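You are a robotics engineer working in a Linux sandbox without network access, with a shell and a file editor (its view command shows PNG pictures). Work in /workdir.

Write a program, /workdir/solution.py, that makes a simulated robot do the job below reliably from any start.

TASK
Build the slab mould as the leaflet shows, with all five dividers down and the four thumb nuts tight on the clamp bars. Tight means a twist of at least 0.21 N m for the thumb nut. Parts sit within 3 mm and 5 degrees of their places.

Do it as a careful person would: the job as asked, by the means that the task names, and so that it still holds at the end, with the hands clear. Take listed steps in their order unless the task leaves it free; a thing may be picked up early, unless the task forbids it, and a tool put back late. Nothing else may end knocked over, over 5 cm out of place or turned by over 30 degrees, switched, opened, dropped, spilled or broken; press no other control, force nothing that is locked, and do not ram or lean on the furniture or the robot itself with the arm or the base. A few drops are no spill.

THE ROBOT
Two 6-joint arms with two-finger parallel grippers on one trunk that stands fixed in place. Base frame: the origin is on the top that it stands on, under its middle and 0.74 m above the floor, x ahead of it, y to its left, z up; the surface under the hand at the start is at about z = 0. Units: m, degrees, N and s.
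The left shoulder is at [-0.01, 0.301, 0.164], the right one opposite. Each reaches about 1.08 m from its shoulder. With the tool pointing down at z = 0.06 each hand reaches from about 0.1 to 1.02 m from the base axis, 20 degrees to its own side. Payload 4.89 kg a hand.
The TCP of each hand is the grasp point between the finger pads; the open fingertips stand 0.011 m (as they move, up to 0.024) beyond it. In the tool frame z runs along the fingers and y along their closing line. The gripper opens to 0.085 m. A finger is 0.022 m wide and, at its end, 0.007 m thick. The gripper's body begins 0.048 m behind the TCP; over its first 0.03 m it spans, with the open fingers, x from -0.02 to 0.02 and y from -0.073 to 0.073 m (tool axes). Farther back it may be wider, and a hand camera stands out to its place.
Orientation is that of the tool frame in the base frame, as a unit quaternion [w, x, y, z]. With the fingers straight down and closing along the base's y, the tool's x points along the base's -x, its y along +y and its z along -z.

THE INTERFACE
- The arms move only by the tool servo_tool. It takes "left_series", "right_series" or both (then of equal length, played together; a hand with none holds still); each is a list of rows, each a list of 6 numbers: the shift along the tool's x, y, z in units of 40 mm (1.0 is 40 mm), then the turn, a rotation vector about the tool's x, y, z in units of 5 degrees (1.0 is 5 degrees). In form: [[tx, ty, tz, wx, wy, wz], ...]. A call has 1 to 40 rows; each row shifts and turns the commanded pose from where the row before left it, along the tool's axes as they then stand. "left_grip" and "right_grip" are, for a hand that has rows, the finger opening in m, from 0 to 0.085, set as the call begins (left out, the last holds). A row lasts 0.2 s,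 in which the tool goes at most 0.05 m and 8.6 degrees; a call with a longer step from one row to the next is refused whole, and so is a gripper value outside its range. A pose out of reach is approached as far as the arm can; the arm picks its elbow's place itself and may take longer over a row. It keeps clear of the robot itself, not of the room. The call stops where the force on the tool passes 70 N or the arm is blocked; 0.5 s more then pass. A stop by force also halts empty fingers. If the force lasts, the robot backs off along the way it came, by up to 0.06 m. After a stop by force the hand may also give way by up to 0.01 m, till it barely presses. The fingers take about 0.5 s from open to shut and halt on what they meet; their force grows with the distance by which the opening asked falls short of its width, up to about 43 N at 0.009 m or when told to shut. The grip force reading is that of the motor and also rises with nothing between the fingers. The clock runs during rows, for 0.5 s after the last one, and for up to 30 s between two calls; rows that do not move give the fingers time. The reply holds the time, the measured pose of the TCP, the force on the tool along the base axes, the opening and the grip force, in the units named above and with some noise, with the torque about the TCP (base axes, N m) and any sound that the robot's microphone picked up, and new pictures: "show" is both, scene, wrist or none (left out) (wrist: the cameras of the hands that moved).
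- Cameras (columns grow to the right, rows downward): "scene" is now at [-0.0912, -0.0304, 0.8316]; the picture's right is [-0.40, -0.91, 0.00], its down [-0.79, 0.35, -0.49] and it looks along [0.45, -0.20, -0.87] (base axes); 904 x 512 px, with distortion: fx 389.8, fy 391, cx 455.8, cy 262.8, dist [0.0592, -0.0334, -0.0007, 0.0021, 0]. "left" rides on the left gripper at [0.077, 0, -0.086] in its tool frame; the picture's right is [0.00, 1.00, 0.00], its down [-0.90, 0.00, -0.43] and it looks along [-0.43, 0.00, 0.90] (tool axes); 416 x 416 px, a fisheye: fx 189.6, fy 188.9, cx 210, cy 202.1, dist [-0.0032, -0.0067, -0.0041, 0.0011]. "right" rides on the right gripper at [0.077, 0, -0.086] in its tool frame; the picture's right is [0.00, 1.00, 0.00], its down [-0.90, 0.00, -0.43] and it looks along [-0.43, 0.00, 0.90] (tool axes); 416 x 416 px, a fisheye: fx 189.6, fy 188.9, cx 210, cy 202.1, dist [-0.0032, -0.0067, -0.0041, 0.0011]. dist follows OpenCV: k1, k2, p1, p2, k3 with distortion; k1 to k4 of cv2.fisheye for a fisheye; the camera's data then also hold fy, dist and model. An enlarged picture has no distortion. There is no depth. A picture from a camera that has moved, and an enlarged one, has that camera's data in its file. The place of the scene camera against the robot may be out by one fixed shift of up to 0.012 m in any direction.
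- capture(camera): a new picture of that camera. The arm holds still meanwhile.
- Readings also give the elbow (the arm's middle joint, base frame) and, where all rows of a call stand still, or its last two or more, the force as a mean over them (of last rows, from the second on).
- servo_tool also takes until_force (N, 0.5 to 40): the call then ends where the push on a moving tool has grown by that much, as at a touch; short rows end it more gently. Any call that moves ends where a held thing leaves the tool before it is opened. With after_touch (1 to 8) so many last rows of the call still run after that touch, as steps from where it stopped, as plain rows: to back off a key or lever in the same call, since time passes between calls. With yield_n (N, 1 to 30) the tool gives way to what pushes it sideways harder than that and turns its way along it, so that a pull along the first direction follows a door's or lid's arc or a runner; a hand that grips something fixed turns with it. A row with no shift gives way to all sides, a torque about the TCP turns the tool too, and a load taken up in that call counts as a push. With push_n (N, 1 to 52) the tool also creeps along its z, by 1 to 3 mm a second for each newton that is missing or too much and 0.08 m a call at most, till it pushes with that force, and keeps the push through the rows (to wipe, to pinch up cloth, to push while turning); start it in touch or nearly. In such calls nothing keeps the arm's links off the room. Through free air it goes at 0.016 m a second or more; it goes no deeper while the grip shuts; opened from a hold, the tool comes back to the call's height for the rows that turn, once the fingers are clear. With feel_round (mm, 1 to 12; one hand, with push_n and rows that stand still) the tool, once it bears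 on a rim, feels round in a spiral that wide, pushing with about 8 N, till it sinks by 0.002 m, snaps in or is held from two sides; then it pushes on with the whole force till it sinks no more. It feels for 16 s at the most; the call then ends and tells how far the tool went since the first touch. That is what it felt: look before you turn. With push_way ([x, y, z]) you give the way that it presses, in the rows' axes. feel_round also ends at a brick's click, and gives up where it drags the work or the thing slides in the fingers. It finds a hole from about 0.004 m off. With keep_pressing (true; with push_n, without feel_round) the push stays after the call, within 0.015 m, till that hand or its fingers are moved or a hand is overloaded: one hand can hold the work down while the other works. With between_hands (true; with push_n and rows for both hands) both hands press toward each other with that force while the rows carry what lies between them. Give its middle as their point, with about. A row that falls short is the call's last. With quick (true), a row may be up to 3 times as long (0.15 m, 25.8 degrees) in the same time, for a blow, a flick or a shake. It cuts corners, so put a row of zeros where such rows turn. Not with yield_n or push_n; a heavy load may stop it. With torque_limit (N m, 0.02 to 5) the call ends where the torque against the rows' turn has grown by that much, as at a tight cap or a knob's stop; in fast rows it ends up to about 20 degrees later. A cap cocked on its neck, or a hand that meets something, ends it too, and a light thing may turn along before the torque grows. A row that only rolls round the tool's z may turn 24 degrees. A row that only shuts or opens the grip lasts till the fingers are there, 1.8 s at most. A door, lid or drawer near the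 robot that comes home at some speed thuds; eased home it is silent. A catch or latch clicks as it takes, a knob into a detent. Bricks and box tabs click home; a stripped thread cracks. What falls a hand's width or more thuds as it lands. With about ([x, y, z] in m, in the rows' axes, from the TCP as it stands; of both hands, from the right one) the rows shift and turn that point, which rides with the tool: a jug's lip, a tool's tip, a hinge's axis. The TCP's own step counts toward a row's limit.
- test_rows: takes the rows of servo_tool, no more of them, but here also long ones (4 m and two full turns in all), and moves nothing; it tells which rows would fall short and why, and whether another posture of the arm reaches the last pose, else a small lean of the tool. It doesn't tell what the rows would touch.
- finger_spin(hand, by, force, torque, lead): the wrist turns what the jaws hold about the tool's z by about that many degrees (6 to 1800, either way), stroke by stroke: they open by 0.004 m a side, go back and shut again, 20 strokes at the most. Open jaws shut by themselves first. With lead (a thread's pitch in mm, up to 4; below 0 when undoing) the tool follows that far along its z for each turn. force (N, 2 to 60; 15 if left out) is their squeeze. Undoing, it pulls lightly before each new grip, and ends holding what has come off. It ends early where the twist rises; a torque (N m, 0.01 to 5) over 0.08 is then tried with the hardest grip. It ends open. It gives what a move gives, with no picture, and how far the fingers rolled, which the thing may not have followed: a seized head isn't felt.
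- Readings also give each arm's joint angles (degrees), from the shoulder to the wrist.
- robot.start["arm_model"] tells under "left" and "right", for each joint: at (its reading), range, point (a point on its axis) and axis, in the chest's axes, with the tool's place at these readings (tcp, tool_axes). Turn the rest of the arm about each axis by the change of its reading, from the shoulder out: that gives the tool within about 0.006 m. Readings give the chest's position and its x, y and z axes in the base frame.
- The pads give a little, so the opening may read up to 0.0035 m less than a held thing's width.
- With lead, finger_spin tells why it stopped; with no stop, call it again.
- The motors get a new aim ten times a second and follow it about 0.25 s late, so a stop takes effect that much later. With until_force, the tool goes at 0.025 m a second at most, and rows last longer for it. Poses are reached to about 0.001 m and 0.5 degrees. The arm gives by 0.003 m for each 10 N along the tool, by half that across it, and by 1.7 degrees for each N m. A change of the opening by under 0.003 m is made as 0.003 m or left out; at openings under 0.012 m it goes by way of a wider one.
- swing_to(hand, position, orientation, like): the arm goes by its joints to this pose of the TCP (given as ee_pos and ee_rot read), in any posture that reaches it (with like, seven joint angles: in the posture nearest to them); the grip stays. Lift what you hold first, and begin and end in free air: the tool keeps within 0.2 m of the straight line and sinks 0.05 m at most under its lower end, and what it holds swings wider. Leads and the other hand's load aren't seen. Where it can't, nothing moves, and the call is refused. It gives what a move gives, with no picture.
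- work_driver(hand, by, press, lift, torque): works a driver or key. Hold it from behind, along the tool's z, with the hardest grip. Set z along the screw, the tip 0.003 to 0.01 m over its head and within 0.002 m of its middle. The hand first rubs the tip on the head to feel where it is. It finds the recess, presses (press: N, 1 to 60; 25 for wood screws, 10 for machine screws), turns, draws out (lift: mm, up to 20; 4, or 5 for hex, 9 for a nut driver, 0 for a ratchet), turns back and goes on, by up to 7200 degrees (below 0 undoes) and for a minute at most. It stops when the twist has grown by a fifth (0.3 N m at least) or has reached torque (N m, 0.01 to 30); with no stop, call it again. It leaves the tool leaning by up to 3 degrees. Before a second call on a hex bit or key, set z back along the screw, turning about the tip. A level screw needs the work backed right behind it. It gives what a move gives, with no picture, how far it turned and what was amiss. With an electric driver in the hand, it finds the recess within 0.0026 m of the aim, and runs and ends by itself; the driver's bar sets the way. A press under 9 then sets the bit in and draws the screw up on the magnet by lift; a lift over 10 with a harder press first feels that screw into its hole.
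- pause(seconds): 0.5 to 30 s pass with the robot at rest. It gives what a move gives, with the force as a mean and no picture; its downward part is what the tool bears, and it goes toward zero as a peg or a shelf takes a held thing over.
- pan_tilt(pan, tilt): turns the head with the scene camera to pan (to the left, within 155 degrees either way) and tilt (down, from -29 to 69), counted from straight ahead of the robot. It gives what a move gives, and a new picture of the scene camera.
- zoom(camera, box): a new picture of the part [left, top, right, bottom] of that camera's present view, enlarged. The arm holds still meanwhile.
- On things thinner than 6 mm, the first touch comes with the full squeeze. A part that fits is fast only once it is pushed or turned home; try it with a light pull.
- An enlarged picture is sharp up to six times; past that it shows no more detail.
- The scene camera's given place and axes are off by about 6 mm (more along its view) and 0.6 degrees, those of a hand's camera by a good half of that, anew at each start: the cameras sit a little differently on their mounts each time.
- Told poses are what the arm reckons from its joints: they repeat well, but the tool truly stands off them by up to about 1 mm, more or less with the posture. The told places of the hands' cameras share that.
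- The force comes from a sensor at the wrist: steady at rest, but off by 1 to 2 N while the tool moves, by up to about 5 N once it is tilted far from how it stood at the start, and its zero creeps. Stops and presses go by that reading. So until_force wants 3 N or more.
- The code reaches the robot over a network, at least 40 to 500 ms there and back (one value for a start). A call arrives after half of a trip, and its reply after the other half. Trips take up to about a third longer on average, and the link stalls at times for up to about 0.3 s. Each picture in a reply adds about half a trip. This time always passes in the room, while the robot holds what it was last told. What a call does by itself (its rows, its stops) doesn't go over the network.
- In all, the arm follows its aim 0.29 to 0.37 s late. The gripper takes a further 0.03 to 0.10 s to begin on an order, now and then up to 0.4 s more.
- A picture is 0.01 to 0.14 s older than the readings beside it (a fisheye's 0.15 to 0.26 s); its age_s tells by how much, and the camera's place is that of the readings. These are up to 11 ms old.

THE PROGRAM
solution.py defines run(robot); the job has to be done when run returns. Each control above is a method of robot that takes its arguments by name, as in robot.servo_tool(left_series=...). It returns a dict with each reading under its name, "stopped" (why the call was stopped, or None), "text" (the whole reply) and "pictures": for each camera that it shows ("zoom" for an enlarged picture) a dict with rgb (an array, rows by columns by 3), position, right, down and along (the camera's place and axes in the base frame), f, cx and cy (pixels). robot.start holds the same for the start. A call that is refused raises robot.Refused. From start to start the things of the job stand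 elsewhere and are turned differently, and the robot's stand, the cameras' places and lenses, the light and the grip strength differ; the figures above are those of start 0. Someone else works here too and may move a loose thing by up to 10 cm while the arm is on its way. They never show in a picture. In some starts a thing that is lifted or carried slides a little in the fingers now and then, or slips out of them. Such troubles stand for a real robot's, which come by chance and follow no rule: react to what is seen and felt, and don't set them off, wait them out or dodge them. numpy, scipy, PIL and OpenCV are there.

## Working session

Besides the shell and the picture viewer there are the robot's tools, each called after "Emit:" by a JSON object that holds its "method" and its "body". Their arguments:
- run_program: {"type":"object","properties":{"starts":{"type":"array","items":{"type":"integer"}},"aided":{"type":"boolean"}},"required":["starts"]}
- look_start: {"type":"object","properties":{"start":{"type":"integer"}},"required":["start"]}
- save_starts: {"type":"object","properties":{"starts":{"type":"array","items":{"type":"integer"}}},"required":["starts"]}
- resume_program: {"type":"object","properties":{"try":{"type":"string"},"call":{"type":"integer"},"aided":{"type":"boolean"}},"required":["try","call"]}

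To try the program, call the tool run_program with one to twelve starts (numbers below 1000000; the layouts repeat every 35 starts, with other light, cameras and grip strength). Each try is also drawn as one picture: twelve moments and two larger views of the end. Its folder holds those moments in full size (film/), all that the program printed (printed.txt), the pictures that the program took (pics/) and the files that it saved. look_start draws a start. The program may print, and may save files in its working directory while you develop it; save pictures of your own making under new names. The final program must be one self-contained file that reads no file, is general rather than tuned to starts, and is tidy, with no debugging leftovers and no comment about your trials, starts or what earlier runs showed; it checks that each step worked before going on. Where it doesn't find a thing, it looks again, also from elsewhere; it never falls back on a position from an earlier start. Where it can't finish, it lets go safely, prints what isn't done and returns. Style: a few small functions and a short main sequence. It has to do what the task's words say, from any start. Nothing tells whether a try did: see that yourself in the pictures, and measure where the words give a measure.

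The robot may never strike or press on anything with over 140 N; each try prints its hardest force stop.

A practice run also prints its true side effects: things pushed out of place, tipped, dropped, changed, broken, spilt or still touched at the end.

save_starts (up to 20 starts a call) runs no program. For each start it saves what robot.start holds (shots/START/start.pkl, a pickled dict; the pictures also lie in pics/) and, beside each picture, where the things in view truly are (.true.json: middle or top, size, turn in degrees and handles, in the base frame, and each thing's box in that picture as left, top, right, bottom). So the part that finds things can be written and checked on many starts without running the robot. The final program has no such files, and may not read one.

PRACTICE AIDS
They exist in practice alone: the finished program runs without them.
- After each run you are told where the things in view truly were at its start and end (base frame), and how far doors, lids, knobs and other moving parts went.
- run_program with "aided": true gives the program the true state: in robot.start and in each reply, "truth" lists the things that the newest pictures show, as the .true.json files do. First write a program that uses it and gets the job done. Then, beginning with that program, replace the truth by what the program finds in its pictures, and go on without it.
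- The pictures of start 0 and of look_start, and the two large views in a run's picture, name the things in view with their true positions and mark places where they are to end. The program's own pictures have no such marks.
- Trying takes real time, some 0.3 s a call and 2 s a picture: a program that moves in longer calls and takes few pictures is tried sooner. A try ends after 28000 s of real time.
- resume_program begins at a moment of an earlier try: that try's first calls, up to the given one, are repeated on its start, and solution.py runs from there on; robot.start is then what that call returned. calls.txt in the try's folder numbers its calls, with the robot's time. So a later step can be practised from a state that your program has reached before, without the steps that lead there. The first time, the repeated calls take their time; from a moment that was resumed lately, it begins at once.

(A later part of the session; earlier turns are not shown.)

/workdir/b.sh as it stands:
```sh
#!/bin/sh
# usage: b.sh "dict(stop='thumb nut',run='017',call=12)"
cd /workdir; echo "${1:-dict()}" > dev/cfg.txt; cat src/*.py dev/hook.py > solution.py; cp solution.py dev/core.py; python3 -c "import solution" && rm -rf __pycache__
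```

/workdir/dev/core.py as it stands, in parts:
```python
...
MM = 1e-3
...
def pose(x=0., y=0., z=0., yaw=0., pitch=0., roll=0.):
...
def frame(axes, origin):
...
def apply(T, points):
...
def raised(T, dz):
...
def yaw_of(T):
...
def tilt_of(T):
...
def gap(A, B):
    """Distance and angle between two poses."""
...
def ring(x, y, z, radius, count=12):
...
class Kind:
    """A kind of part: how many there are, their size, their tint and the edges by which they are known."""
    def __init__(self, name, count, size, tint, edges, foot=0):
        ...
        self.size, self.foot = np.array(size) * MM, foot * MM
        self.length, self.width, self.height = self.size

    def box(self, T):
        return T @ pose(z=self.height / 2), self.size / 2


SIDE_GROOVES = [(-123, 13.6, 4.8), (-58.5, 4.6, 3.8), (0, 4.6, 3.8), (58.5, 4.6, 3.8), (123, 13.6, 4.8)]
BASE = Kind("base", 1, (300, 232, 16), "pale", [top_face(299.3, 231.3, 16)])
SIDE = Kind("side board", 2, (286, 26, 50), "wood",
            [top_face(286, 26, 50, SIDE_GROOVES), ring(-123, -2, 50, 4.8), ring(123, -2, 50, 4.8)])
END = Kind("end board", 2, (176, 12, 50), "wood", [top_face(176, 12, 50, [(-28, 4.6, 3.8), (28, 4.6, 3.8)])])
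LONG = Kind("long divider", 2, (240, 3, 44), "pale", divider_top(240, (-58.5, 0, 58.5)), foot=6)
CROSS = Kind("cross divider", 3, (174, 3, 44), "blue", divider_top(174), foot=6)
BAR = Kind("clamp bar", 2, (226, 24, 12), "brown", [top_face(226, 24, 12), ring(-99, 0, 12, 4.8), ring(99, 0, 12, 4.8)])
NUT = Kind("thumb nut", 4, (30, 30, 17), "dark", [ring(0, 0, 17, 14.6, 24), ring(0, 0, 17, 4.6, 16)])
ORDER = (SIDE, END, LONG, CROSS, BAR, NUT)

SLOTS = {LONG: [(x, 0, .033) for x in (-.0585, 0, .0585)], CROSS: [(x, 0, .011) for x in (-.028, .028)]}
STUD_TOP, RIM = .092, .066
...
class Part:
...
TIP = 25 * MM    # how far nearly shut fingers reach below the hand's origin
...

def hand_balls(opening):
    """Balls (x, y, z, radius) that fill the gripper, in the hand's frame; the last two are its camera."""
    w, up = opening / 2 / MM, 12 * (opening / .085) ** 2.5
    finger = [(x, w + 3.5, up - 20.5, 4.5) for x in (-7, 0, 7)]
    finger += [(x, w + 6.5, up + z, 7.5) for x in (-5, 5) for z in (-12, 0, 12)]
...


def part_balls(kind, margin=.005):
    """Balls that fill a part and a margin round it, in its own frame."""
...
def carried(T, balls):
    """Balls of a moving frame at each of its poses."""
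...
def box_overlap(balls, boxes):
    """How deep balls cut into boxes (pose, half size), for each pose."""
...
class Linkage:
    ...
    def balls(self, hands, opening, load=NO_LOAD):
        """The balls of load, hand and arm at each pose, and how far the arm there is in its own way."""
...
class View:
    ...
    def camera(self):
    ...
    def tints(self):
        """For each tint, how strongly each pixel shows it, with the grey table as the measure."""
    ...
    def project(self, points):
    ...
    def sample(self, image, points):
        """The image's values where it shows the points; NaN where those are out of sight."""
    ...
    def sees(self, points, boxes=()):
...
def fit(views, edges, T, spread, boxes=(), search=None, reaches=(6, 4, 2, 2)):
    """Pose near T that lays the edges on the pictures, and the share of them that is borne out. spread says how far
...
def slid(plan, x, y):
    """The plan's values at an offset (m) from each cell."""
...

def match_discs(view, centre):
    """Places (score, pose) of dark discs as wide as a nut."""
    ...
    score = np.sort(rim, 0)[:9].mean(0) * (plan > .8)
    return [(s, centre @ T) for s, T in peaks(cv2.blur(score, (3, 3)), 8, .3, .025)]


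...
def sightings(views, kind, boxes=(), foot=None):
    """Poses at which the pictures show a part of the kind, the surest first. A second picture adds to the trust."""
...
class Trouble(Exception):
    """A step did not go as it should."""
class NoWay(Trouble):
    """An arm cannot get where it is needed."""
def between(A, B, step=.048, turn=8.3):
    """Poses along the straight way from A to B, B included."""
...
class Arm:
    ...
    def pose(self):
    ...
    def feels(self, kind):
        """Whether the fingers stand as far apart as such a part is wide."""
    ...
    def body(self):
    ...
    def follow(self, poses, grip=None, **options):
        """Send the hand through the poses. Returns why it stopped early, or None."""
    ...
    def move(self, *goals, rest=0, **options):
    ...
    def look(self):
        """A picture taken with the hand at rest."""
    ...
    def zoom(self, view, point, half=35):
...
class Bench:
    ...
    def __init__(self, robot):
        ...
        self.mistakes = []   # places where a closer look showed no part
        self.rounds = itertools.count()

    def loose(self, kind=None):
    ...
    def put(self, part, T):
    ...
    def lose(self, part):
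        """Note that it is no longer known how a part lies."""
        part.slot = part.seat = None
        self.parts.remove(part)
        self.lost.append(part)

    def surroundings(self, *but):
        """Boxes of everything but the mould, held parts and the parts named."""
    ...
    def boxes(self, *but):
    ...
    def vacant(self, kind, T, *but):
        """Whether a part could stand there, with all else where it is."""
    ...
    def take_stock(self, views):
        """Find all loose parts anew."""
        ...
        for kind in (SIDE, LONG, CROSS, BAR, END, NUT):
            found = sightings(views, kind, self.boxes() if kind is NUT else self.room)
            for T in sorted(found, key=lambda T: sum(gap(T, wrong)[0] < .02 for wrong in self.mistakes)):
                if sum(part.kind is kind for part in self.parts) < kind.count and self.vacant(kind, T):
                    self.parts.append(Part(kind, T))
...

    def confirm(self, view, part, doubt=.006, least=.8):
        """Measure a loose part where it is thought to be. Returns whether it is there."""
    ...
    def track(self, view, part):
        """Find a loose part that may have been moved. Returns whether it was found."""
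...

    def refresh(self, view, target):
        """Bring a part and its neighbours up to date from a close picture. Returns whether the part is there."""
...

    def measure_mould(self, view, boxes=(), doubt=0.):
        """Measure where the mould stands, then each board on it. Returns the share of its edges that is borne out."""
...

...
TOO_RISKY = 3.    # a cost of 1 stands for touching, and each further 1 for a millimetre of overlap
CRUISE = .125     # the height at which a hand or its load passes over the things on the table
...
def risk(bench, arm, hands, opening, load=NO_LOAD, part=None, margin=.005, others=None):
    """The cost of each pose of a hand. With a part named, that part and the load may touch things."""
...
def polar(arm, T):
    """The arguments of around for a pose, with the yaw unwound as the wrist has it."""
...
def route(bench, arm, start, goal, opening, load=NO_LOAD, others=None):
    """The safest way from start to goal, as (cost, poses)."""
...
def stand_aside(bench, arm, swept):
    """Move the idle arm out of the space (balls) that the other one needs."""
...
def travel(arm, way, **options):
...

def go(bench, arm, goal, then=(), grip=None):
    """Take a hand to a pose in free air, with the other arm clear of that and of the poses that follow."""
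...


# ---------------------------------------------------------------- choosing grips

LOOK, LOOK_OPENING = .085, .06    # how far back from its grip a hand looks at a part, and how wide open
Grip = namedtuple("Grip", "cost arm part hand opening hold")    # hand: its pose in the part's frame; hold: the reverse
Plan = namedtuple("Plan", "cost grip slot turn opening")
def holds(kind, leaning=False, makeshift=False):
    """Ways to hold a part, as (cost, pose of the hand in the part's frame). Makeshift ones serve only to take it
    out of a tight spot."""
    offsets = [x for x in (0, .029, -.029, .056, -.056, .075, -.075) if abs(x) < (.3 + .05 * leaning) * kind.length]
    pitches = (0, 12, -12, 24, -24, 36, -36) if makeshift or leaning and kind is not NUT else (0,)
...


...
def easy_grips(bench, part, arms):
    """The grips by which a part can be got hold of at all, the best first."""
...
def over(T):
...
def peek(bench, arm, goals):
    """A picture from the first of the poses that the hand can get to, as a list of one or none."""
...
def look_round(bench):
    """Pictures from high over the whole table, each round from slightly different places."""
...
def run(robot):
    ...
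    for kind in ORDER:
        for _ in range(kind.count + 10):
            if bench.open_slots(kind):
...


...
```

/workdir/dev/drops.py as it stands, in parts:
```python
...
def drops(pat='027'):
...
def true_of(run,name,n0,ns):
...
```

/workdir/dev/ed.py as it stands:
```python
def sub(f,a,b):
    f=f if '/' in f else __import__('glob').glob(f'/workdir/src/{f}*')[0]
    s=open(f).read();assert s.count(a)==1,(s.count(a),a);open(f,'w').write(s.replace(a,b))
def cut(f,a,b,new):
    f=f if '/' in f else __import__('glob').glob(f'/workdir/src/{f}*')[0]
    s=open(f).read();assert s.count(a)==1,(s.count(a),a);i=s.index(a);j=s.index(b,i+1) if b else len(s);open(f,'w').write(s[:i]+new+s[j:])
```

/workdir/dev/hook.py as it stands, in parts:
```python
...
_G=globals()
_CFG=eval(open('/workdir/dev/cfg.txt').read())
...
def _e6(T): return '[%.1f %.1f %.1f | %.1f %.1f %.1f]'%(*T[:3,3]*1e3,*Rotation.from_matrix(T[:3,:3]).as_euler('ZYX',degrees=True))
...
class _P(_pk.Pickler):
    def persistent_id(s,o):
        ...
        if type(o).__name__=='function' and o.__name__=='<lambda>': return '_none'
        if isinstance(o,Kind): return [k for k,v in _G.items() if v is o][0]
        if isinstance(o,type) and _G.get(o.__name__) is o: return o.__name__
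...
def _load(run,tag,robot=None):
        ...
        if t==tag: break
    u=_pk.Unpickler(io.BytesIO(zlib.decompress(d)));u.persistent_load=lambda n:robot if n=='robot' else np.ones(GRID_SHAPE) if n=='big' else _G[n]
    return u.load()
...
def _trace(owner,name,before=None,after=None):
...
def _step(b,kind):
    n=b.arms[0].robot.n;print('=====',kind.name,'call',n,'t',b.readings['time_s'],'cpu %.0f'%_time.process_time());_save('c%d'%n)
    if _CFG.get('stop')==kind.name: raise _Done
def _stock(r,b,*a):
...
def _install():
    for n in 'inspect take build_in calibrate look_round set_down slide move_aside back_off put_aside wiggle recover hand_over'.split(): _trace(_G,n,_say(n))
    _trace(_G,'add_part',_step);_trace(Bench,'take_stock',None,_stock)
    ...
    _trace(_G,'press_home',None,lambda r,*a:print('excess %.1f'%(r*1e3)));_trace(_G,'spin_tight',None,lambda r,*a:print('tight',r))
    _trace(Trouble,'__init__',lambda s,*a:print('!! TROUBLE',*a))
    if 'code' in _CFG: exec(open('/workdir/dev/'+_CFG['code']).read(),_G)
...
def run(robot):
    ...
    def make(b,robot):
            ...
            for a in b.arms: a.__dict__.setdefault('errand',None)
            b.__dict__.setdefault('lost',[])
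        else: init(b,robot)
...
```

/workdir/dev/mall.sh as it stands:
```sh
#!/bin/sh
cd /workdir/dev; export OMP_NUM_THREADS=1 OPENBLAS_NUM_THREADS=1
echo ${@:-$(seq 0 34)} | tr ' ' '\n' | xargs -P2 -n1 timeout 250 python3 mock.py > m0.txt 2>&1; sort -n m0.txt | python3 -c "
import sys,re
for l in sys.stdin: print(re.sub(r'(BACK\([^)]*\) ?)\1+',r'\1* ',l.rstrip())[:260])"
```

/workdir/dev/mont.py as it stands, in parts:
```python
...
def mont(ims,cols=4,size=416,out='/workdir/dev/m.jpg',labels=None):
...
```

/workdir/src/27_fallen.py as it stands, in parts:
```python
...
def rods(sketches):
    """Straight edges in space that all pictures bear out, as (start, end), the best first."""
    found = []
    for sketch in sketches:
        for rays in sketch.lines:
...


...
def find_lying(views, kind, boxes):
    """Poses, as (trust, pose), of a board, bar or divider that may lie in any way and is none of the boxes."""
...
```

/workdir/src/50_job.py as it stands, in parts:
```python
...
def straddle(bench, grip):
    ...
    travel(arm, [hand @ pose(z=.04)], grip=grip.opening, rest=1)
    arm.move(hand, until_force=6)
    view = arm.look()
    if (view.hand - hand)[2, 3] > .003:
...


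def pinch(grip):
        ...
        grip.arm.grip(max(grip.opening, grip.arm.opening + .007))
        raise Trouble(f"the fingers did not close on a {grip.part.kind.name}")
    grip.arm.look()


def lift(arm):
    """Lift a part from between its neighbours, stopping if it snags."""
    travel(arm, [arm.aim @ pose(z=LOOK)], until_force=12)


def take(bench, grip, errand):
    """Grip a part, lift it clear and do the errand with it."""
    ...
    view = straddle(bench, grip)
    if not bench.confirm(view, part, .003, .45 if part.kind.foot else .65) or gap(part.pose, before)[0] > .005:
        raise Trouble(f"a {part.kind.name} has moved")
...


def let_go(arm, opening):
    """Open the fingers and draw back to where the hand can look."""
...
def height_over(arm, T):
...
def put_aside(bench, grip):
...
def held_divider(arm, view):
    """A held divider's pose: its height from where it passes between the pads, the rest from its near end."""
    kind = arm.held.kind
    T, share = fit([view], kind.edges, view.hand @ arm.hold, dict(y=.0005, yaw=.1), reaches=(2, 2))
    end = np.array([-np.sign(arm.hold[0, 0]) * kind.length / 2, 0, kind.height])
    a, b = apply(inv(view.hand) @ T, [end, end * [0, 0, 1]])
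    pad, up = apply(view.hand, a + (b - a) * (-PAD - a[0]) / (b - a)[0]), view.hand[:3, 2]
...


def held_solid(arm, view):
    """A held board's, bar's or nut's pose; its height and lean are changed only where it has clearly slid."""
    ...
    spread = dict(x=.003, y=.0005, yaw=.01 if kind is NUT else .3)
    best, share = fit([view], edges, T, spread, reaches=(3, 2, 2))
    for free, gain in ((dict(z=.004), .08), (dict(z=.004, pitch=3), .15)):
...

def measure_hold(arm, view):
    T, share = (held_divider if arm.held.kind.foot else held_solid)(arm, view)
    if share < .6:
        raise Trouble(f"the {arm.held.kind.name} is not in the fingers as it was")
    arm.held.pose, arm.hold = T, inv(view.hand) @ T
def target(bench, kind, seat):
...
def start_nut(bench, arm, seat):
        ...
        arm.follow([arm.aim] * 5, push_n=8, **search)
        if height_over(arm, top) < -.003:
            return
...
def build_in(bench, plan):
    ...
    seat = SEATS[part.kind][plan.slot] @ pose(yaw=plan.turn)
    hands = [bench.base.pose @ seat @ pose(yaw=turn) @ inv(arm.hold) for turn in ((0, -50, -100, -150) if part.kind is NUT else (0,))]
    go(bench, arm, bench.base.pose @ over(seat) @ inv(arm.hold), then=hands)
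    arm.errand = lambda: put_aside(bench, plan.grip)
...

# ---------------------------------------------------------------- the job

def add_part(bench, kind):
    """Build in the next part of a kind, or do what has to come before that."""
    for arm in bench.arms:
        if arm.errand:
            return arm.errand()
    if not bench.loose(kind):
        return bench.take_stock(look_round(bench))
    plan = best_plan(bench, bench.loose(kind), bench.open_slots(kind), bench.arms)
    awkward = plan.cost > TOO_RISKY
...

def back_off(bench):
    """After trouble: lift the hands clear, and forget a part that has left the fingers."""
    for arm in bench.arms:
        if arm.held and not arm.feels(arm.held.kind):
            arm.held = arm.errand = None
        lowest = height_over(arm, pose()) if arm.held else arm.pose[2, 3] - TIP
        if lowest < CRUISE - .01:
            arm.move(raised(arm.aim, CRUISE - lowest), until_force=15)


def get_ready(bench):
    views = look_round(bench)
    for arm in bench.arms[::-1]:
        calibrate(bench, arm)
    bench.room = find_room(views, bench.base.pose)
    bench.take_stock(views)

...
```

```bash
cd /workdir/dev && cp -r ../src /tmp/src_a && python3 - <<'E'
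from ed import *
# ---- parts
sub('10','''        self.length, self.width, self.height = self.size

    def box(self, T):
        return T @ pose(z=self.height / 2), self.size / 2
''','''        self.length, self.width, self.height = self.size
        self.standing = self

    def box(self, T):
        return T @ pose(z=self.height / 2), self.size / 2


class Fallen(Kind):
    """A kind of part as it lies when it has fallen over. step is the pose in its frame that a quarter turn makes level,
    and righted the kind that it then is."""

    def __init__(self, righted, size, step):
        super().__init__(righted.name, 0, size / MM, righted.tint, [righted.edges])
        self.righted, self.step, self.standing = righted, step, righted.standing
''')
sub('10','''SLOTS = {''','''LYING = {kind: Fallen(kind, kind.size[[0, 2, 1]], pose(0, -kind.height / 2, kind.width / 2, roll=-90)) for kind in ORDER[:-1]}
KNOB = .012    # the height of the middle of a nut's knob
NUT_ON_SIDE = Fallen(NUT, NUT.size[::-1], pose(-KNOB, 0, .015, pitch=90))
NUT_ON_HEAD = Fallen(NUT_ON_SIDE, NUT.size, pose(-.015, 0, NUT.height - KNOB, pitch=90))
SLOTS = {''')
sub('10','''NUT = Kind("thumb nut", 4, (30, 30, 17), "dark", [ring(0, 0, 17, 14.6, 24), ring(0, 0, 17, 4.6, 16)])''',
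'''NUT = Kind("thumb nut", 4, (30, 30, 17), "dark", [ring(0, 0, 17, 14.6, 24), ring(0, 0, 17, 4.6, 16)])''')
sub('15','''def hand_balls(opening):''','''def shortening(opening):
    """How much less far the fingers reach when they are open."""
    return .012 * (opening / .085) ** 2.5


def hand_balls(opening):''')
sub('15','12 * (opening / .085) ** 2.5\n    finger','shortening(opening) / MM\n    finger')
# ---- detector
open('../src/27_fallen.py','a').write('''def dark_lumps(views, boxes):
    """Places in space, as (trust, pose), at which all pictures show something as dark and as small as a nut."""
    found, rim = [], ring(0, 0, 0, 1000)[:, 2]
    for first in views:
        eye = first.camera[:3, 3]
        for _, T in match_discs(first, pose(*eye[:2], .02)):
            points = eye + np.outer(eye[2] - np.arange(.006, .105, .003), T[:3, 3] - eye) / (eye[2] - .02)
            total, count = 0, 1
            for view in views:
                inner, outer = (view.sample(view.tints["dark"], (points[:, None] + r * rim).reshape(-1, 3)) for r in (.007, .021))
                seen = view.sees(points, boxes)
                steps = np.nan_to_num(np.clip(inner - outer, -1, 1) * (inner > .5)).reshape(len(points), -1)
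                total, count = total + seen * steps.mean(1), count + seen
            found.append(((total / count).max(), pose(*points[(total / count).argmax()])))
    return found


def nut_poses(views, zooms, point, boxes):
    """Poses, as (trust, pose), of a nut near a point that may lie in any way."""
    edges = np.concatenate([ring(0, 0, z, r, round(2 * r)) for z, r in ((17, 14.4), (7.3, 14.6), (0, 8.7), (0, 4.5), (17, 4.5))])

    def solid(T):
        return [(T @ pose(z=z, yaw=yaw), np.array([r, .27 * r, half]))
                for yaw in range(0, 180, 30) for z, r, half in ((KNOB, .0138, .005), (.004, .0083, .004))]
    for yaw, pitch in [(0, 0), (0, 180)] + [(yaw, 90) for yaw in range(0, 360, 30)]:
        T = pose(*point, yaw, pitch) @ pose(z=-.01)
        turns = dict(pitch=1, roll=10 if pitch == 90 else 1)
        for pictures, reaches in ((views, (5, 3, 2)), (zooms, (10, 6, 4)), (zooms, (4, 3, 3))):
            T, share = fit(pictures, edges, T, dict(x=.004, y=.004, z=.004, **turns), boxes + solid(T), reaches=reaches)
        yield share, T


def resting(kind, T):
    """The kind and the pose by which a part that lies anyhow is best described."""
    if kind is NUT:
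        yaw, tilt = np.degrees(np.arctan2(T[1, 2], T[0, 2])), tilt_of(T)
        T = pose(*T[:3, 3], yaw, tilt)
        for fallen in [NUT_ON_SIDE, NUT_ON_HEAD][:round(tilt / 90)]:
            kind, T = fallen, T @ inv(fallen.step)
    elif T[2, 2] < abs(T[2, 1]):
        kind, T = LYING[kind], T @ pose(yaw=180 * (T[2, 1] > 0)) @ inv(LYING[kind].step)
    return kind, T


''')
# ---- bench
sub('35','''        part.slot = part.seat = None
        self.parts.remove(part)
        self.lost.append(part)
''','''        part.slot = part.seat = None
        if part in self.parts:
            self.parts.remove(part)
            self.lost.append(part)
''')
sub('35','''            found = sightings(views, kind, self.boxes() if kind is NUT else self.room)
            for T in sorted(found, key=lambda T: sum(gap(T, wrong)[0] < .02 for wrong in self.mistakes)):
                if sum(part.kind is kind for part in self.parts) < kind.count and self.vacant(kind, T):''',
'''            found = [(sum(gap(T, wrong)[0] < .02 for wrong in self.mistakes), T)
                     for T in sightings(views, kind, self.boxes() if kind is NUT else self.room)]
            for mistakes, T in sorted(found, key=lambda f: f[0]):
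                if mistakes < 2 and sum(part.kind is kind for part in self.parts) < kind.count and self.vacant(kind, T):''')
cut('35','    def refresh(self','    def measure_mould','''    def review(self, view, but=None):
        """Bring the loose parts that a close picture shows well up to date."""
        for part in self.loose():
            points = apply(part.pose, part.kind.edges[:, 2])
            if part is not but and norm((part.pose - view.told)[:2, 3]) < .18 and view.sees(points, self.boxes(part)).mean() > .7:
                self.confirm(view, part) or self.track(view, part)

    def refresh(self, view, target):
        """Bring a part and its neighbours up to date. Returns whether the part is there."""
        self.review(view, target)
        return self.track(view, target) or target.kind is NUT and self.confirm(view, target)

''')
# ---- grips
cut('40','    offsets = [x for x in','    found = []\n    for x, flip','''    if kind in TIPPING:
        lean, aside, depth = TIPPING[kind]
        knob = pose(z=kind.step[2, 3], pitch=lean)
        return [(0, knob @ pose(-aside, 0, TIP - depth, flip)) for flip in (0, 180)]
    offsets = [x for x in (0, .029, -.029, .056, -.056, .075, -.075) if abs(x) < (.3 + .05 * leaning) * kind.length]
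    pitches = (0, 12, -12, 24, -24, 36, -36) if makeshift or leaning and kind is not NUT else (0,)
    rolls = (0, 6, -6, 12, -12) if makeshift and kind in (BAR, NUT) else (0,)
    flips, z = ((0,), KNOB) if kind is NUT else ((0, 180), max(kind.height - .014, .0105))
    if kind in LYING.values():
        z, pitches = (z - .004, pitches) if kind.height > THIN else (.0065, (0,))
''')
sub('40','''Grip = namedtuple''','''THIN = .005    # parts lower than this are gripped with the fingertips resting on what they lie on
TIPPING = {NUT_ON_SIDE: (45, 0, .006), NUT_ON_HEAD: (36, .0045, .003)}    # the hand's lean; the knob's place on the pads
Grip = namedtuple''')
sub('40','if part.kind is NUT else (0,))]\n    hands = np.array([[spin','if part.kind in (NUT, NUT_ON_HEAD) else (0,))]\n    hands = np.array([[spin')
# ---- taking
sub('50','''    arm.move(hand, until_force=6)
''','''    arm.move(hand @ pose(z=-.008 * (grip.part.kind.height < THIN)), until_force=6)
''')
sub('50','''        raise Trouble(f"the fingers did not close on a {grip.part.kind.name}")
    grip.arm.look()''','''        raise Trouble(f"the fingers did not close on a {grip.part.kind.name}")
    return grip.arm.look()''')
cut('50','    if not bench.confirm(view, part, .003','    lift(arm)\n    errand()','''    if part not in bench.lost and not (bench.confirm(view, part, .003, .45 if part.kind.foot else .65)
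                                       and gap(part.pose, before)[0] < .005):
        raise Trouble(f"a {part.kind.name} has moved")
    x, _, z = (inv(view.hand) @ part.pose)[:3, 3]
    view = pinch(grip)
    arm.held, arm.hold, arm.errand = part, frame(grip.hold[:3, :3], (x, grip.hold[1, 3], z)), errand
    if part.kind is NUT:
        arm.hold = inv(view.hand) @ held_nut(arm, view)[0]
''')
cut('50','def held_solid','    best, share = fit([view], edges','''def held_nut(arm, view):
    return fit([view], NUT.edges, view.hand @ arm.hold, dict(x=.005, y=.001), search=dict(x=.008))


def held_solid(arm, view):
    """A held board's or bar's pose; its height and lean are changed only where it has clearly slid."""
    kind, T = arm.held.kind, view.hand @ arm.hold
    at_end = abs(kind.edges[..., 0]).min(1) > kind.length / 2 - .1 * MM
    edges = np.repeat(kind.edges, 1 + 2 * at_end * (kind is END), 0)
    spread = dict(x=.003, y=.0005, yaw=.3)
''')
sub('50','''    T, share = (held_divider if arm.held.kind.foot else held_solid)(arm, view)
    if share < .6:
        raise Trouble(f"the {arm.held.kind.name} is not in the fingers as it was")''','''    kind = arm.held.kind
    T, share = (held_nut if kind is NUT else held_divider if kind.foot else held_solid)(arm, view)
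    if share < .6 or kind is NUT and gap(T, view.hand @ arm.hold)[0] > .0015:
        raise Trouble(f"the {kind.name} is not in the fingers as it was")''')
sub('50','height_over(arm, top) < -.003','height_over(arm, top) < -.004')
s=open('../src/50_job.py').read();i=s.index('# ---------------------------------------------------------------- the job')
open('../src/50_job.py','w').write(s[:i]);open('../src/60_main.py','w').write(s[i:])
open('../src/55_recover.py','w').write('''# ---------------------------------------------------------------- picking up what has fallen

def look_about(bench, T, height, count):
    """Pictures from all round a place, taken as they are asked for."""
    arms = sorted(bench.arms, key=lambda arm: abs(polar(arm, T)[0] - .42))
    for turn in (np.arange(count) / count + .38 * next(bench.rounds)) * 2 * np.pi:
        x, y = T[:2, 3] + .075 * np.array([np.cos(turn), np.sin(turn)])
        for arm in arms:
            yaw = polar(arm, T)[1] - 20 * arm.linkage.sign
            views = peek(bench, arm, [pose(x, y, height + more, yaw + twist) @ pose(.06)
                                      for more in (0, .06, .14) for twist in (0, 60, -60, 120, -120)])
            if views:
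                yield views[0]
                break


def likeliest(found, near, least):
    """The poses that are trusted enough, those near the place of the fall first."""
    return [T for trust, T in sorted(found, key=lambda f: gap(f[1], near)[0] / 2 - f[0]) if trust > least]


def seek_nut(bench, views, near):
    tried = []
    for lump in likeliest(dark_lumps(views, bench.boxes()), near, .25):
        if len(tried) < 3 and all(gap(lump, T)[0] > .025 for T in tried + [p.pose for p in bench.parts if p.kind is NUT]):
            tried.append(lump)
            pairs = [(view, view.arm.zoom(view, lump[:3, 3])) for view in look_about(bench, lump, .16, 3)]
            for T in likeliest(nut_poses(*zip(*pairs), lump[:3, 3], bench.boxes()), lump, .5) if pairs else ():
                return T
    return None


def seek(bench, part):
    """The pose of a lost part, looked for round the place of its fall and then on the whole table."""
    kind, near = part.kind.standing, part.pose

    def close_to(T):
        views = list(look_about(bench, T, .24, 5))
        for view in views[:2]:
            bench.review(view)
        return views

    def best(views, least):
        return next(iter(likeliest(find_lying(views, kind, bench.boxes()), near, least)), None)
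    if kind is NUT:
        T = seek_nut(bench, close_to(near), near)
        return seek_nut(bench, look_round(bench), near) if T is None else T
    T = best(close_to(near), .5)
    if T is None or norm((T - near)[:2, 3]) > .1:
        T = best(look_round(bench), .25) if T is None else T
        T = None if T is None else best(close_to(T), .45)
    return T


def hand_over(bench, giver):
    """Let the other hand take a lying part by its top, each hand leaning half way. Returns the new grip."""
    taker, part, kind = giver.other, giver.held, giver.held.kind.righted
    hold, opening = giver.hold @ part.kind.step, kind.width + .024
    along = inv(hold)[0, 3]
    hands = [pose(along + x) @ hand for x in (-.062, .062) for _, hand in holds(kind)[:2] if abs(along + x) < kind.length / 2 - .015]
    meetings = [pose(x, y, z, yaw) @ pose(roll=45 * taker.linkage.sign) @ pose(yaw=flip) for x, y, z, yaw, flip
                in itertools.product((.33, .43), (0, .1, -.1), (.22, .32), (0, 25, -25), (0, 180))]

    def cost(T, hand):
        others = giver.linkage.balls([T @ inv(hold)], giver.opening + .014)[0][0]
        return (risk(bench, giver, [T @ inv(hold), T @ inv(hold) @ pose(z=LOOK)], giver.opening, giver.load, margin=.05).max()
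                + risk(bench, taker, [T @ hand, T @ hand @ pose(z=LOOK)], opening, margin=.05, others=others).max()
                + 5 * abs(hand[0, 3]) + T[2, 3])
    T, hand = min(itertools.product(meetings, hands), key=lambda choice: cost(*choice))
    go(bench, giver, T @ inv(hold))
    T = giver.look().hand @ hold
    grip = Grip(0, taker, part, hand, opening, inv(hand))
    go(bench, taker, T @ hand @ pose(z=LOOK), grip=opening, alone=False)
    travel(taker, [T @ hand], until_force=6)
    pinch(grip._replace(part=Part(kind, T)))
    part.kind, taker.held, taker.hold, taker.errand = kind, part, grip.hold, lambda: put_aside(bench, grip)
    let_go(giver, giver.opening + .014)
    return grip


def stand_up(bench, grip):
    """Stand a part that was picked up as it lay on the table, a quarter turn nearer to upright if it needs that."""
    kind = grip.part.kind
    if kind in TIPPING:
        grip.part.kind, grip = kind.righted, grip._replace(hold=grip.hold @ kind.step)
    elif kind is not kind.standing:
        grip = hand_over(bench, grip.arm)
    grip.arm.errand = lambda: put_aside(bench, grip)
    grip.arm.errand()


def drag_clear(bench, part):
    """Draw a part that leaves no room for the fingers away from its neighbours, by pressing on it."""
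    start, top = part.pose, part.kind.height + TIP
    touches = np.array([start @ pose(x * part.kind.length, 0, top, yaw) for x in (0, .15, -.15) for yaw in range(0, 360, 45)])
    choices = []
    for yaw, length in itertools.product(range(0, 360, 45), (.025, .06)):
        shift = pose(*pose(yaw=yaw_of(start) + yaw)[:2, 0] * length)
        part.pose = shift @ start
        depths = box_overlap(carried([start, *between(start, part.pose, .01)], part_balls(part.kind, 0)), bench.boxes())
        if depths.max() < max(depths[0], 0) + .003:
            for grip in easy_grips(bench, part, bench.arms)[:1]:
                costs = np.maximum(*(risk(bench, grip.arm, hands, 0, part=part) for hands in (touches, shift @ touches)))
                choices.append((grip.cost + costs.min() + 10 * length, grip.arm, touches[costs.argmin()], shift))
    part.pose = start
    cost, arm, touch, shift = min(choices, key=lambda choice: choice[0], default=(np.inf,) * 4)
    if cost > 3 * TOO_RISKY:
        raise NoWay(f"no grip on a fallen {part.kind.name}")
    go(bench, arm, touch @ pose(z=LOOK), then=[touch, shift @ touch], grip=0)
    arm.move(touch @ pose(z=-.012), until_force=5)
    arm.move(arm.aim @ pose(z=-.002))
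    arm.move(shift @ arm.aim, until_force=15)
    part.pose = shift @ start
    travel(arm, [arm.aim @ pose(z=LOOK)])


def recover(bench, part):
    """Find a lost part and bring it a step nearer to standing on the table."""
    T = seek(bench, part)
    if T is None:
        bench.lost.remove(part)
        raise Trouble(f"a fallen {part.kind.name} is not to be seen")
    part.kind, part.pose = kind, T = resting(part.kind.standing, T)
    if kind is kind.standing and tilt_of(T) < 5 and T[2, 3] < kind.foot + .004:
        bench.lost.remove(part)
        bench.parts.append(part)
        return bench.put(part, pose(*T[:2, 3], kind.foot * (T[2, 3] > .003), yaw_of(T)))
    choice = easy_grips(bench, part, bench.arms)[bench.setbacks // 2 * 2:]
    if not choice:
        return drag_clear(bench, part)
    take(bench, choice[0], lambda: stand_up(bench, choice[0]))


''')
cut('40','def go(bench','# ---------------------------------------------------------------- choosing','''def go(bench, arm, goal, then=(), grip=None, alone=True):
    """Take a hand to a pose in free air; if alone, with the other arm clear of that and of the poses that follow."""
    opening, limit = max(arm.opening, grip or 0), TOO_RISKY + max(0, bench.setbacks - 2)
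    cost, way = route(bench, arm, arm.aim, goal, opening, arm.load)
    if cost < limit:
        if alone:
            stand_aside(bench, arm.other, arm.linkage.balls([*way, *then], opening, arm.load)[0].reshape(-1, 4))
        cost, way = route(bench, arm, arm.aim, goal, opening, arm.load, arm.other.body())
    if cost >= limit:
        raise NoWay(f"the {arm.side} arm has no free way")
    travel(arm, way, grip=grip)


''')
sub('35','''        self.rounds =''','''        self.setbacks = 0    # how many steps in a row have gone wrong
        self.rounds =''')
sub('60','''    if not bench.loose(kind):
        return bench.take_stock(look_round(bench))
''','''    if not bench.lost and not bench.loose(kind):
        bench.take_stock(look_round(bench))
        bench.lost = [] if bench.loose(kind) else [Part(kind, bench.base.pose)]
    if bench.lost:
        return recover(bench, bench.lost[-1])
''')
cut('60','def back_off','def get_ready','''def back_off(bench):
    """After trouble: lift the hands clear, and note a part that has left the fingers or has to be let go."""
    for arm in bench.arms:
        lowest = height_over(arm, pose()) if arm.held else arm.pose[2, 3] - TIP
        clear = raised(arm.aim, CRUISE - lowest)
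        snagged = lowest < CRUISE - .01 and arm.move(clear, until_force=15)
        if arm.held and (snagged or not arm.feels(arm.held.kind)):
            arm.held.pose = arm.pose @ arm.hold
            bench.lose(arm.held)
            arm.grip(arm.held.kind.width + .01)
            arm.held = arm.errand = None
            if snagged:
                arm.move(clear, until_force=15)


''')
sub('60','''                    add_part(bench, kind)
                except Trouble:
''','''                    add_part(bench, kind)
                    bench.setbacks = 0
                except Trouble:
                    bench.setbacks += 1
''')
sub('./hook.py',"b.__dict__.setdefault('lost',[])","b.__dict__.setdefault('lost',[]);b.__dict__.setdefault('setbacks',0)")
sub('./hook.py',"        if isinstance(o,Kind): return [k for k,v in _G.items() if v is o][0]","        if isinstance(o,Kind): return ([k for k,v in _G.items() if v is o]+['LYING[%s]'%k for k,v in _G.items() if v is o.standing])[0]")
sub('./hook.py',"else _G[n]","else eval(n,_G)")
sub('./hook.py',"recover hand_over'","recover hand_over drag_clear look_about'")
sub('./hook.py',"    _trace(Trouble,","""    _trace(_G,'resting',None,lambda r,*a:print('      found',r[0].name,(r[0].size*1e3).round(),r[0] is NUT_ON_HEAD,_e6(r[1])))
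    _lk=likeliest
    def lk(found,near,least):
        found=list(found);print('      cands',*['%.2f%s t%.0f'%(s,(T[:3,3]*1e3).round(),tilt_of(T)) for s,T in sorted(found,key=lambda f:-f[0])[:5]]);return _lk(found,near,least)
    _G['likeliest']=lk
    _trace(Trouble,""")
E
cd .. && ./b.sh && cd dev && cat > f1.py <<'E'
from drops import *
import sys,time,core
D=drops()
for i in range(30):
    run,name,n0,ns=D[i]
    if 'nut' not in name: continue
    t=true_of(*D[i]);V=[view(run,n) for n in ns];b=V[-1][0];V=[v for _,_,v in V]
    t0=time.time();F=sorted(dark_lumps(V,b.boxes()),key=lambda f:-f[0]);K=[]
    for s,T in F:
        if all(gap(T,S)[0]>.025 for S in [S for _,S in K]+[p.pose for p in b.parts if p.kind is NUT]): K.append((s,T))
    print(i,t['tilt'],*['%.2f%s'%(s,((T[:3,3]-t['centre'])*1e3).round()) for s,T in K[:4]],'%.1fs'%(time.time()-t0))
E
python3 f1.py
```

```text
0 0 0.72[127. -63. -13.] 0.70[155. -20. -16.] 0.70[ 69. -16. -10.] 0.69[ -2. -72.   2.] 0.3s
7 90 0.79[-0. -3.  1.] 0.78[  4. 330.  -2.] 0.77[-72. -44.   7.] 0.73[ 39. 321.  -8.] 0.3s
9 90 0.79[-1. -5.  4.] 0.74[-77. 150.  16.] 0.65[-164.  118.    4.] 0.56[ -45. -106.   10.] 0.3s
11 0 0.79[312. 147.  15.] 0.75[10.  1. 15.] 0.73[ 126. -288.    3.] 0.71[219. 155.  18.] 0.3s
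14 180 0.80[ 0. -1. -9.] 0.80[296. -70. -60.] 0.67[-239.   59.  -18.] 0.65[ 89.  51. -69.] 0.2s
15 0 0.71[-167.  -91.   -3.] 0.70[-1. -5.  0.] 0.66[-199.  -91.   -3.] 0.65[-235.  -91.   -3.] 0.3s
22 0 0.80[-2. -3. -3.] 0.79[-114.   80.    3.] 0.72[-57. 187.   0.] 0.63[-157.  -31.    3.] 0.2s
24 0 0.80[ 1. -4.  5.] 0.79[180. 298. -10.] 0.73[ -58. -303.  -19.] 0.73[  64. -289.   -7.] 0.3s
26 0 0.80[2. 1. 3.] 0.77[ 28. 179.  18.] 0.76[-77. 127.  21.] 0.73[-198.  131.   24.] 0.3s
29 180 0.80[ -26. -236.   -3.] 0.80[-2. -3.  0.] 0.79[-109.  -64.   15.] 0.72[-141.    8.    9.] 0.2s
```

```bash
cd /workdir/dev && cat > f2.py <<'E'
from drops import *
import sys,time,core
D=drops();ims=[];lab=[]
for i in range(30):
    run,name,n0,ns=D[i]
    if 'nut' not in name: continue
    t=true_of(*D[i]);V=[view(run,n) for n in ns];b=V[-1][0];V=[v for _,_,v in V]
    t0=time.time();F=sorted(dark_lumps(V,b.boxes()),key=lambda f:-f[0]);K=[]
    for s,T in F:
        if all(gap(T,S)[0]>.025 for S in [S for _,S in K]+[p.pose for p in b.parts if p.kind is NUT]): K.append((s,T))
    for s,T in (K+K+K+K+K)[:5]:
        c=[cv2.getRectSubPix(v.rgb,(40,40),tuple(map(float,v.project(T[:3,3]).clip(0,415)))) for v in V];ims.append(np.vstack([np.hstack(c[:2]),np.hstack(c[2:])]));lab.append('%d %.2f %s'%(i,s,'T' if norm(T[:3,3]-t['centre'])<.025 else ''))
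mont(ims,10,160,labels=lab)
E
python3 f2.py
```

```text
(no output)
```

View /workdir/dev/m.jpg

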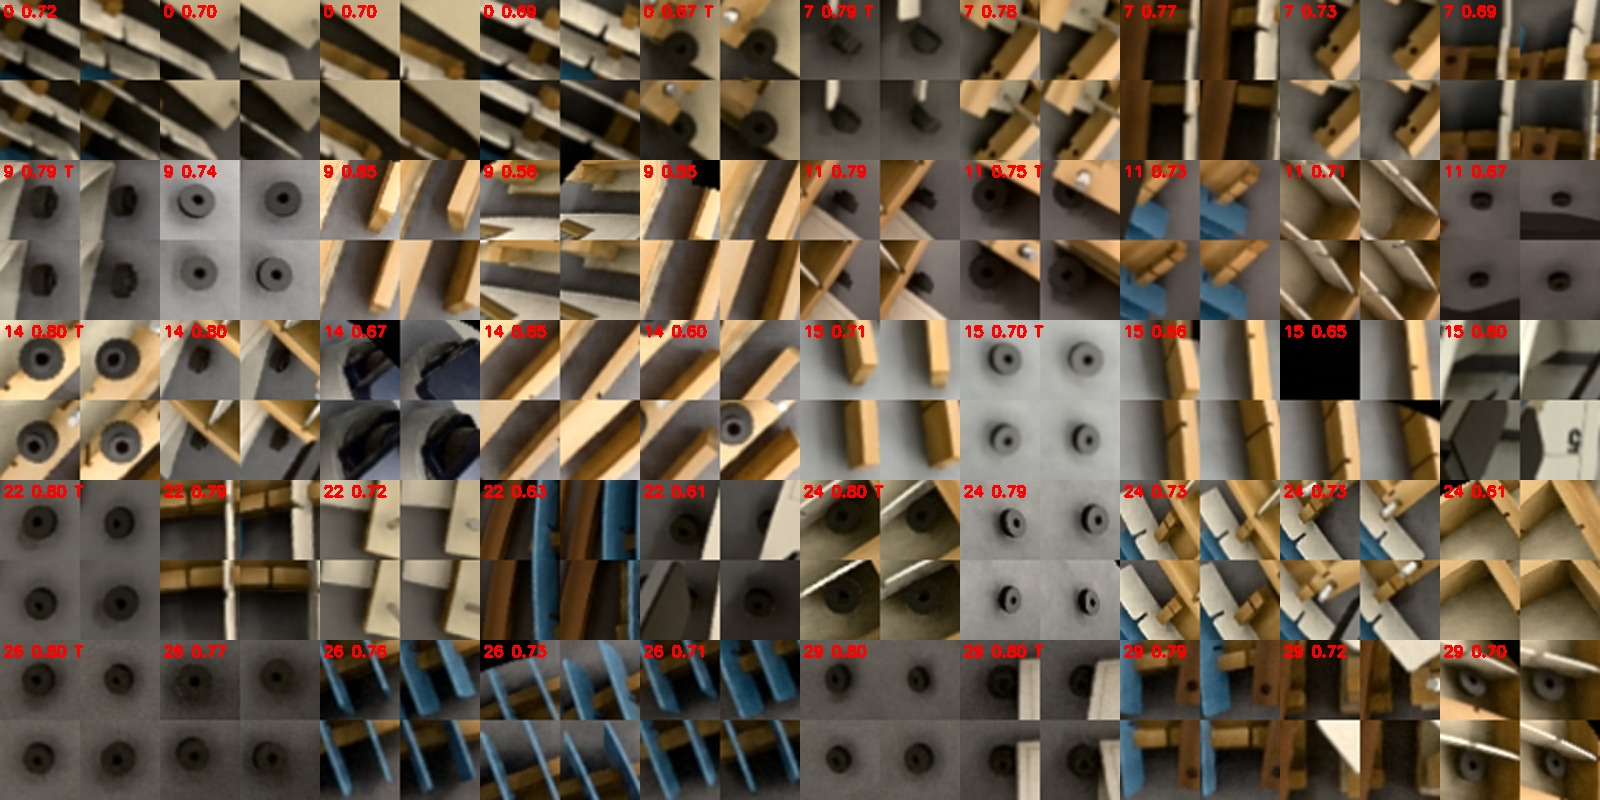

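```bash
cd /workdir/dev && python3 - <<'E'
from ed import *
cut('27','def dark_lumps','def nut_poses','''def roundness(view, points):
    """How clearly the picture shows, at each point, a dark lump of a nut's size with a sharp rim."""
    rim = ring(0, 0, 0, 1000, 16)[:, 2]
    samples = points[:, None, None] + np.array([.006, .01, .013, .017, .02])[:, None, None] * rim
    dark = view.sample(view.tints["dark"], samples.reshape(-1, 3)).reshape(samples.shape[:3])
    steps = np.nan_to_num(np.clip(2 * (dark[:, 1:3] - dark[:, 3:]).max(1), 0, 1) * (dark[:, 0] > .6))
    uneven = np.nan_to_num(np.sort(dark[:, 1])[:, 11] - np.sort(dark[:, 1])[:, 4])
    return np.sort(steps)[:, :10].mean(1) / (1 + uneven ** 2)


def dark_lumps(views, boxes):
    """Places in space, as (trust, pose), at which all pictures show something like a nut."""
    for first in views:
        eye = first.camera[:3, 3]
        for _, T in match_discs(first, pose(*eye[:2], .02), 20):
            near = T[:3, 3] + np.array(list(itertools.product((0, -.003, .003), (0, -.003, .003), (0,))))
            points = (eye + np.multiply.outer(eye[2] - np.arange(.009, .105, .004), near - eye) / (eye[2] - .02)).reshape(-1, 3)
            seen = [np.repeat(view.sees(points[::9], boxes), 9) for view in views]
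            trust = sum(shown * roundness(view, points) for view, shown in zip(views, seen)) / (sum(seen) + 1)
            yield trust.max(), pose(*points[trust.argmax()])


''')
sub('25','def match_discs(view, centre):','def match_discs(view, centre, count=8):')
sub('25','(3, 3)), 8, .3, .025)','(3, 3)), count, .3, .025)')
E
cd .. && ./b.sh && cd dev && python3 f1.py
```

```text
0 0 0.56[118. -21.  -4.] 0.53[-2. -3.  4.] 0.46[148. -21.  -8.] 0.44[ 102. -259.   -8.] 0.7s
7 90 0.54[-2. -4. -5.] 0.53[ 37. 315.  -1.] 0.51[-201.   51.    7.] 0.51[  5. 330.  -5.] 0.6s
9 90 0.60[-4. -2.  3.] 0.49[-45. -47.  -5.] 0.48[ -43. -108.   -1.] 0.40[128. -99.  -1.] 0.7s
11 0 0.54[ 129. -291.    0.] 0.53[225. 157.   8.] 0.52[215. 203.  20.] 0.51[223.  93.   8.] 0.7s
14 180 0.65[ 2.  1. -2.] 0.59[298. -71. -62.] 0.47[  3. 194. -66.] 0.44[ 196. -157.  -54.] 0.7s
15 0 0.68[-2. -4. 12.] 0.51[  21. -406.   44.] 0.44[-172.  -92.    0.] 0.44[-239.    4.    0.] 0.7s
22 0 0.80[-1.  2.  8.] 0.49[-57. 187.   0.] 0.46[-236.   72.   16.] 0.45[-112.   81.    4.] 0.7s
24 0 0.76[-2.  4. 12.] 0.50[ -60. -290.  -12.] 0.50[-115.   23.   -8.] 0.50[174.  59.  28.] 0.7s
26 0 0.79[ 1. -0.  4.] 0.49[-105.  243.    0.] 0.43[195. 294.  24.] 0.42[-122. -109.    0.] 0.7s
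29 180 0.74[ -27. -236.    0.] 0.69[ 0. -1.  0.] 0.52[-141.    7.    4.] 0.50[-181.  244.   16.] 0.6s
```

```bash
cd /workdir/dev && python3 - <<'E'
from ed import *
cut('27','def roundness','def dark_lumps','''def roundness(view, points):
    """How clearly the picture shows, at each point, a dark lump of a nut's size with a sharp rim."""
    samples = points[:, None, None] + np.arange(.007, .02, .003)[:, None, None] * ring(0, 0, 0, 1000, 24)[:, 2]
    dark = view.sample(view.tints["dark"], samples.reshape(-1, 3)).reshape(samples.shape[:3])
    outward, sideways = dark[:, :-2] - dark[:, 2:], abs(np.roll(dark, 1, 2) - np.roll(dark, -1, 2))[:, 1:-1]
    steps = np.nan_to_num(np.clip((outward - sideways) / (abs(outward) + .15), 0, 1) * (dark[:, :-2] > .8)).max(1)
    return np.sort(steps)[:, :18].mean(1)


''')
E
cd .. && ./b.sh && cd dev && python3 f1.py
```

```text
0 0 0.51[-2.  3.  8.] 0.37[121. -62.  -8.] 0.34[ -5. -76.   0.] 0.29[159. -23. -16.] 0.8s
7 90 0.46[-2. -4. -5.] 0.41[-72. -36.  15.] 0.40[-201.   57.   23.] 0.36[142. 496.   3.] 0.8s
9 90 0.54[-0. -2.  3.] 0.22[ -46. -114.    3.] 0.21[-45. -42.  -5.] 0.20[127. -96.   3.] 0.8s
11 0 0.38[315. 145.  12.] 0.38[-0.  1. 28.] 0.38[ 241. -319.   12.] 0.32[ 129. -292.    0.] 0.8s
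14 180 0.64[-1. -2. -2.] 0.43[286. -69. -54.] 0.30[-214.   55.   18.] 0.28[-222.   67.  -18.] 0.8s
15 0 0.41[-3. -7.  4.] 0.29[-220.  -39.   20.] 0.24[  20. -404.   48.] 0.21[-234.   -1.    4.] 0.8s
22 0 0.59[-2.  5.  8.] 0.35[151.  20.  16.] 0.30[-114.   78.    0.] 0.28[-109.   90.   28.] 0.8s
24 0 0.55[-1. -2.  0.] 0.42[184. 298.  -8.] 0.39[ 152. -212.   76.] 0.37[ -59. -298.  -16.] 0.8s
26 0 0.59[0. 2. 4.] 0.41[-75.  92.   0.] 0.38[-78. 127.  16.] 0.37[-207.   96.    0.] 0.8s
29 180 0.51[ -29. -230.    4.] 0.50[-3.  1.  8.] 0.41[-179.  270.   16.] 0.40[-107.  -63.   16.] 0.8s
```

```bash
cd /workdir/dev && python3 - <<'E'
from ed import *
cut('55','def seek_nut','def seek(','''def seek_nut(bench, views, near):
    """The pose of a nut that is not accounted for, from a close look at each likely place in the pictures."""
    known = [part.pose for part in bench.parts if part.kind is NUT]
    lumps = likeliest(dark_lumps(views, bench.boxes()), near, .25)
    for lump in itertools.islice((T for T in lumps if all(gap(T, K)[0] > .028 for K in known)), 4):
        pictures = [p for view in look_about(bench, lump, .16, 3) for p in (view, view.arm.zoom(view, lump[:3, 3]))]
        close, zooms = pictures[::2], pictures[1::2]
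        for T in likeliest([f for f in dark_lumps(close, bench.boxes()) if gap(f[1], lump)[0] < .035], lump, .2)[:1]:
            for S in likeliest(nut_poses(close, zooms, T[:3, 3], bench.boxes()), lump, .5):
                return S
        known.append(lump)
    return None


''')
sub('./hook.py',"    if _CFG.get('stop')==kind.name: raise _Done","    if _CFG.get('stop')==kind.name or _CFG.get('stop')=='lost' and not b.lost: raise _Done")
sub('60','kind.count + 10','kind.count + 30')
E
cd .. && ./b.sh "dict(run='027_start16',call=283,tag='d',stop='lost')" && dev/mall.sh 7 9
```

```text
                                                                         ~~~^^^
                                                                         ~~~^^^
                                ~~~~~~~~^^^^^^^^^^^
                                ~~~~~~~~^^^^^^^^^^^
            ~~~~~^^^^^^^^^^^^^^^^^^^^^^^^^^^^^^^^^^^^^^^^^^^^^^^^^^^^^^^^^^^^^^^
            ~~~~~^^^^^^^^^^^^^^^^^^^^^^^^^^^^^^^^^^^^^^^^^^^^^^^^^^^^^^^^^^^^^^^
         ^^^^^^^^^^^
         ^^^^^^^^^^^
         ~~~~~~~~~^^^
         ~~~~~~~~~^^^
    add_part(bench, kind)
    add_part(bench, kind)
    arm.hold = inv(view.hand) @ held_nut(arm, view)[0]
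    arm.hold = inv(view.hand) @ held_nut(arm, view)[0]
    for s in [int(a) for a in sys.argv[1:] if a.isdigit()] or range(35): one(s)
    for s in [int(a) for a in sys.argv[1:] if a.isdigit()] or range(35): one(s)
    return fit([view], NUT.edges, view.hand @ arm.hold, dict(x=.005, y=.001), search=dict(x=.008))
    return fit([view], NUT.edges, view.hand @ arm.hold, dict(x=.005, y=.001), search=dict(x=.008))
    start = sweep(*looks[0], np.array([search.get(name, 0.) for name in names])) if search else None
    start = sweep(*looks[0], np.array([search.get(name, 0.) for name in names])) if search else None
    take(bench, plan.grip, lambda: build_in(bench, plan))
    take(bench, plan.grip, lambda: build_in(bench, plan))
    try: core._run(r)
    try: core._run(r)
    uv = view.pixels(model(np.zeros(len(spans))))
    uv = view.pixels(model(np.zeros(len(spans))))
    ~~~~^^^^^^^^^^^^^^^^^^^^^^^^^^^^^^^^^^^^^^^^^^^^^^^^^
    ~~~~^^^^^^^^^^^^^^^^^^^^^^^^^^^^^^^^^^^^^^^^^^^^^^^^^
    ~~~~~~~~^^^^^^^^^^^^^
    ~~~~~~~~^^^^^^^^^^^^^
  File "/workdir/dev/core.py", line 1282, in take
  File "/workdir/dev/core.py", line 1282, in take
  File "/workdir/dev/core.py", line 1477, in held_nut
  File "/workdir/dev/core.py", line 1477, in held_nut
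  File "/workdir/dev/core.py", line 1806, in add_part
  File "/workdir/dev/core.py", line 1806, in add_part
  File "/workdir/dev/core.py", line 1839, in run
  File "/workdir/dev/core.py", line 1839, in run
  File "/workdir/dev/core.py", line 406, in sweep
  File "/workdir/dev/core.py", line 406, in sweep
  File "/workdir/dev/core.py", line 431, in fit
  File "/workdir/dev/core.py", line 431, in fit
  File "/workdir/dev/mock.py", line 67, in one
  File "/workdir/dev/mock.py", line 67, in one
  File "/workdir/dev/mock.py", line 87, in <module>
  File "/workdir/dev/mock.py", line 87, in <module>
AttributeError: 'FV' object has no attribute 'pixels'
AttributeError: 'FV' object has no attribute 'pixels'
Traceback (most recent call last):
Traceback (most recent call last):
```

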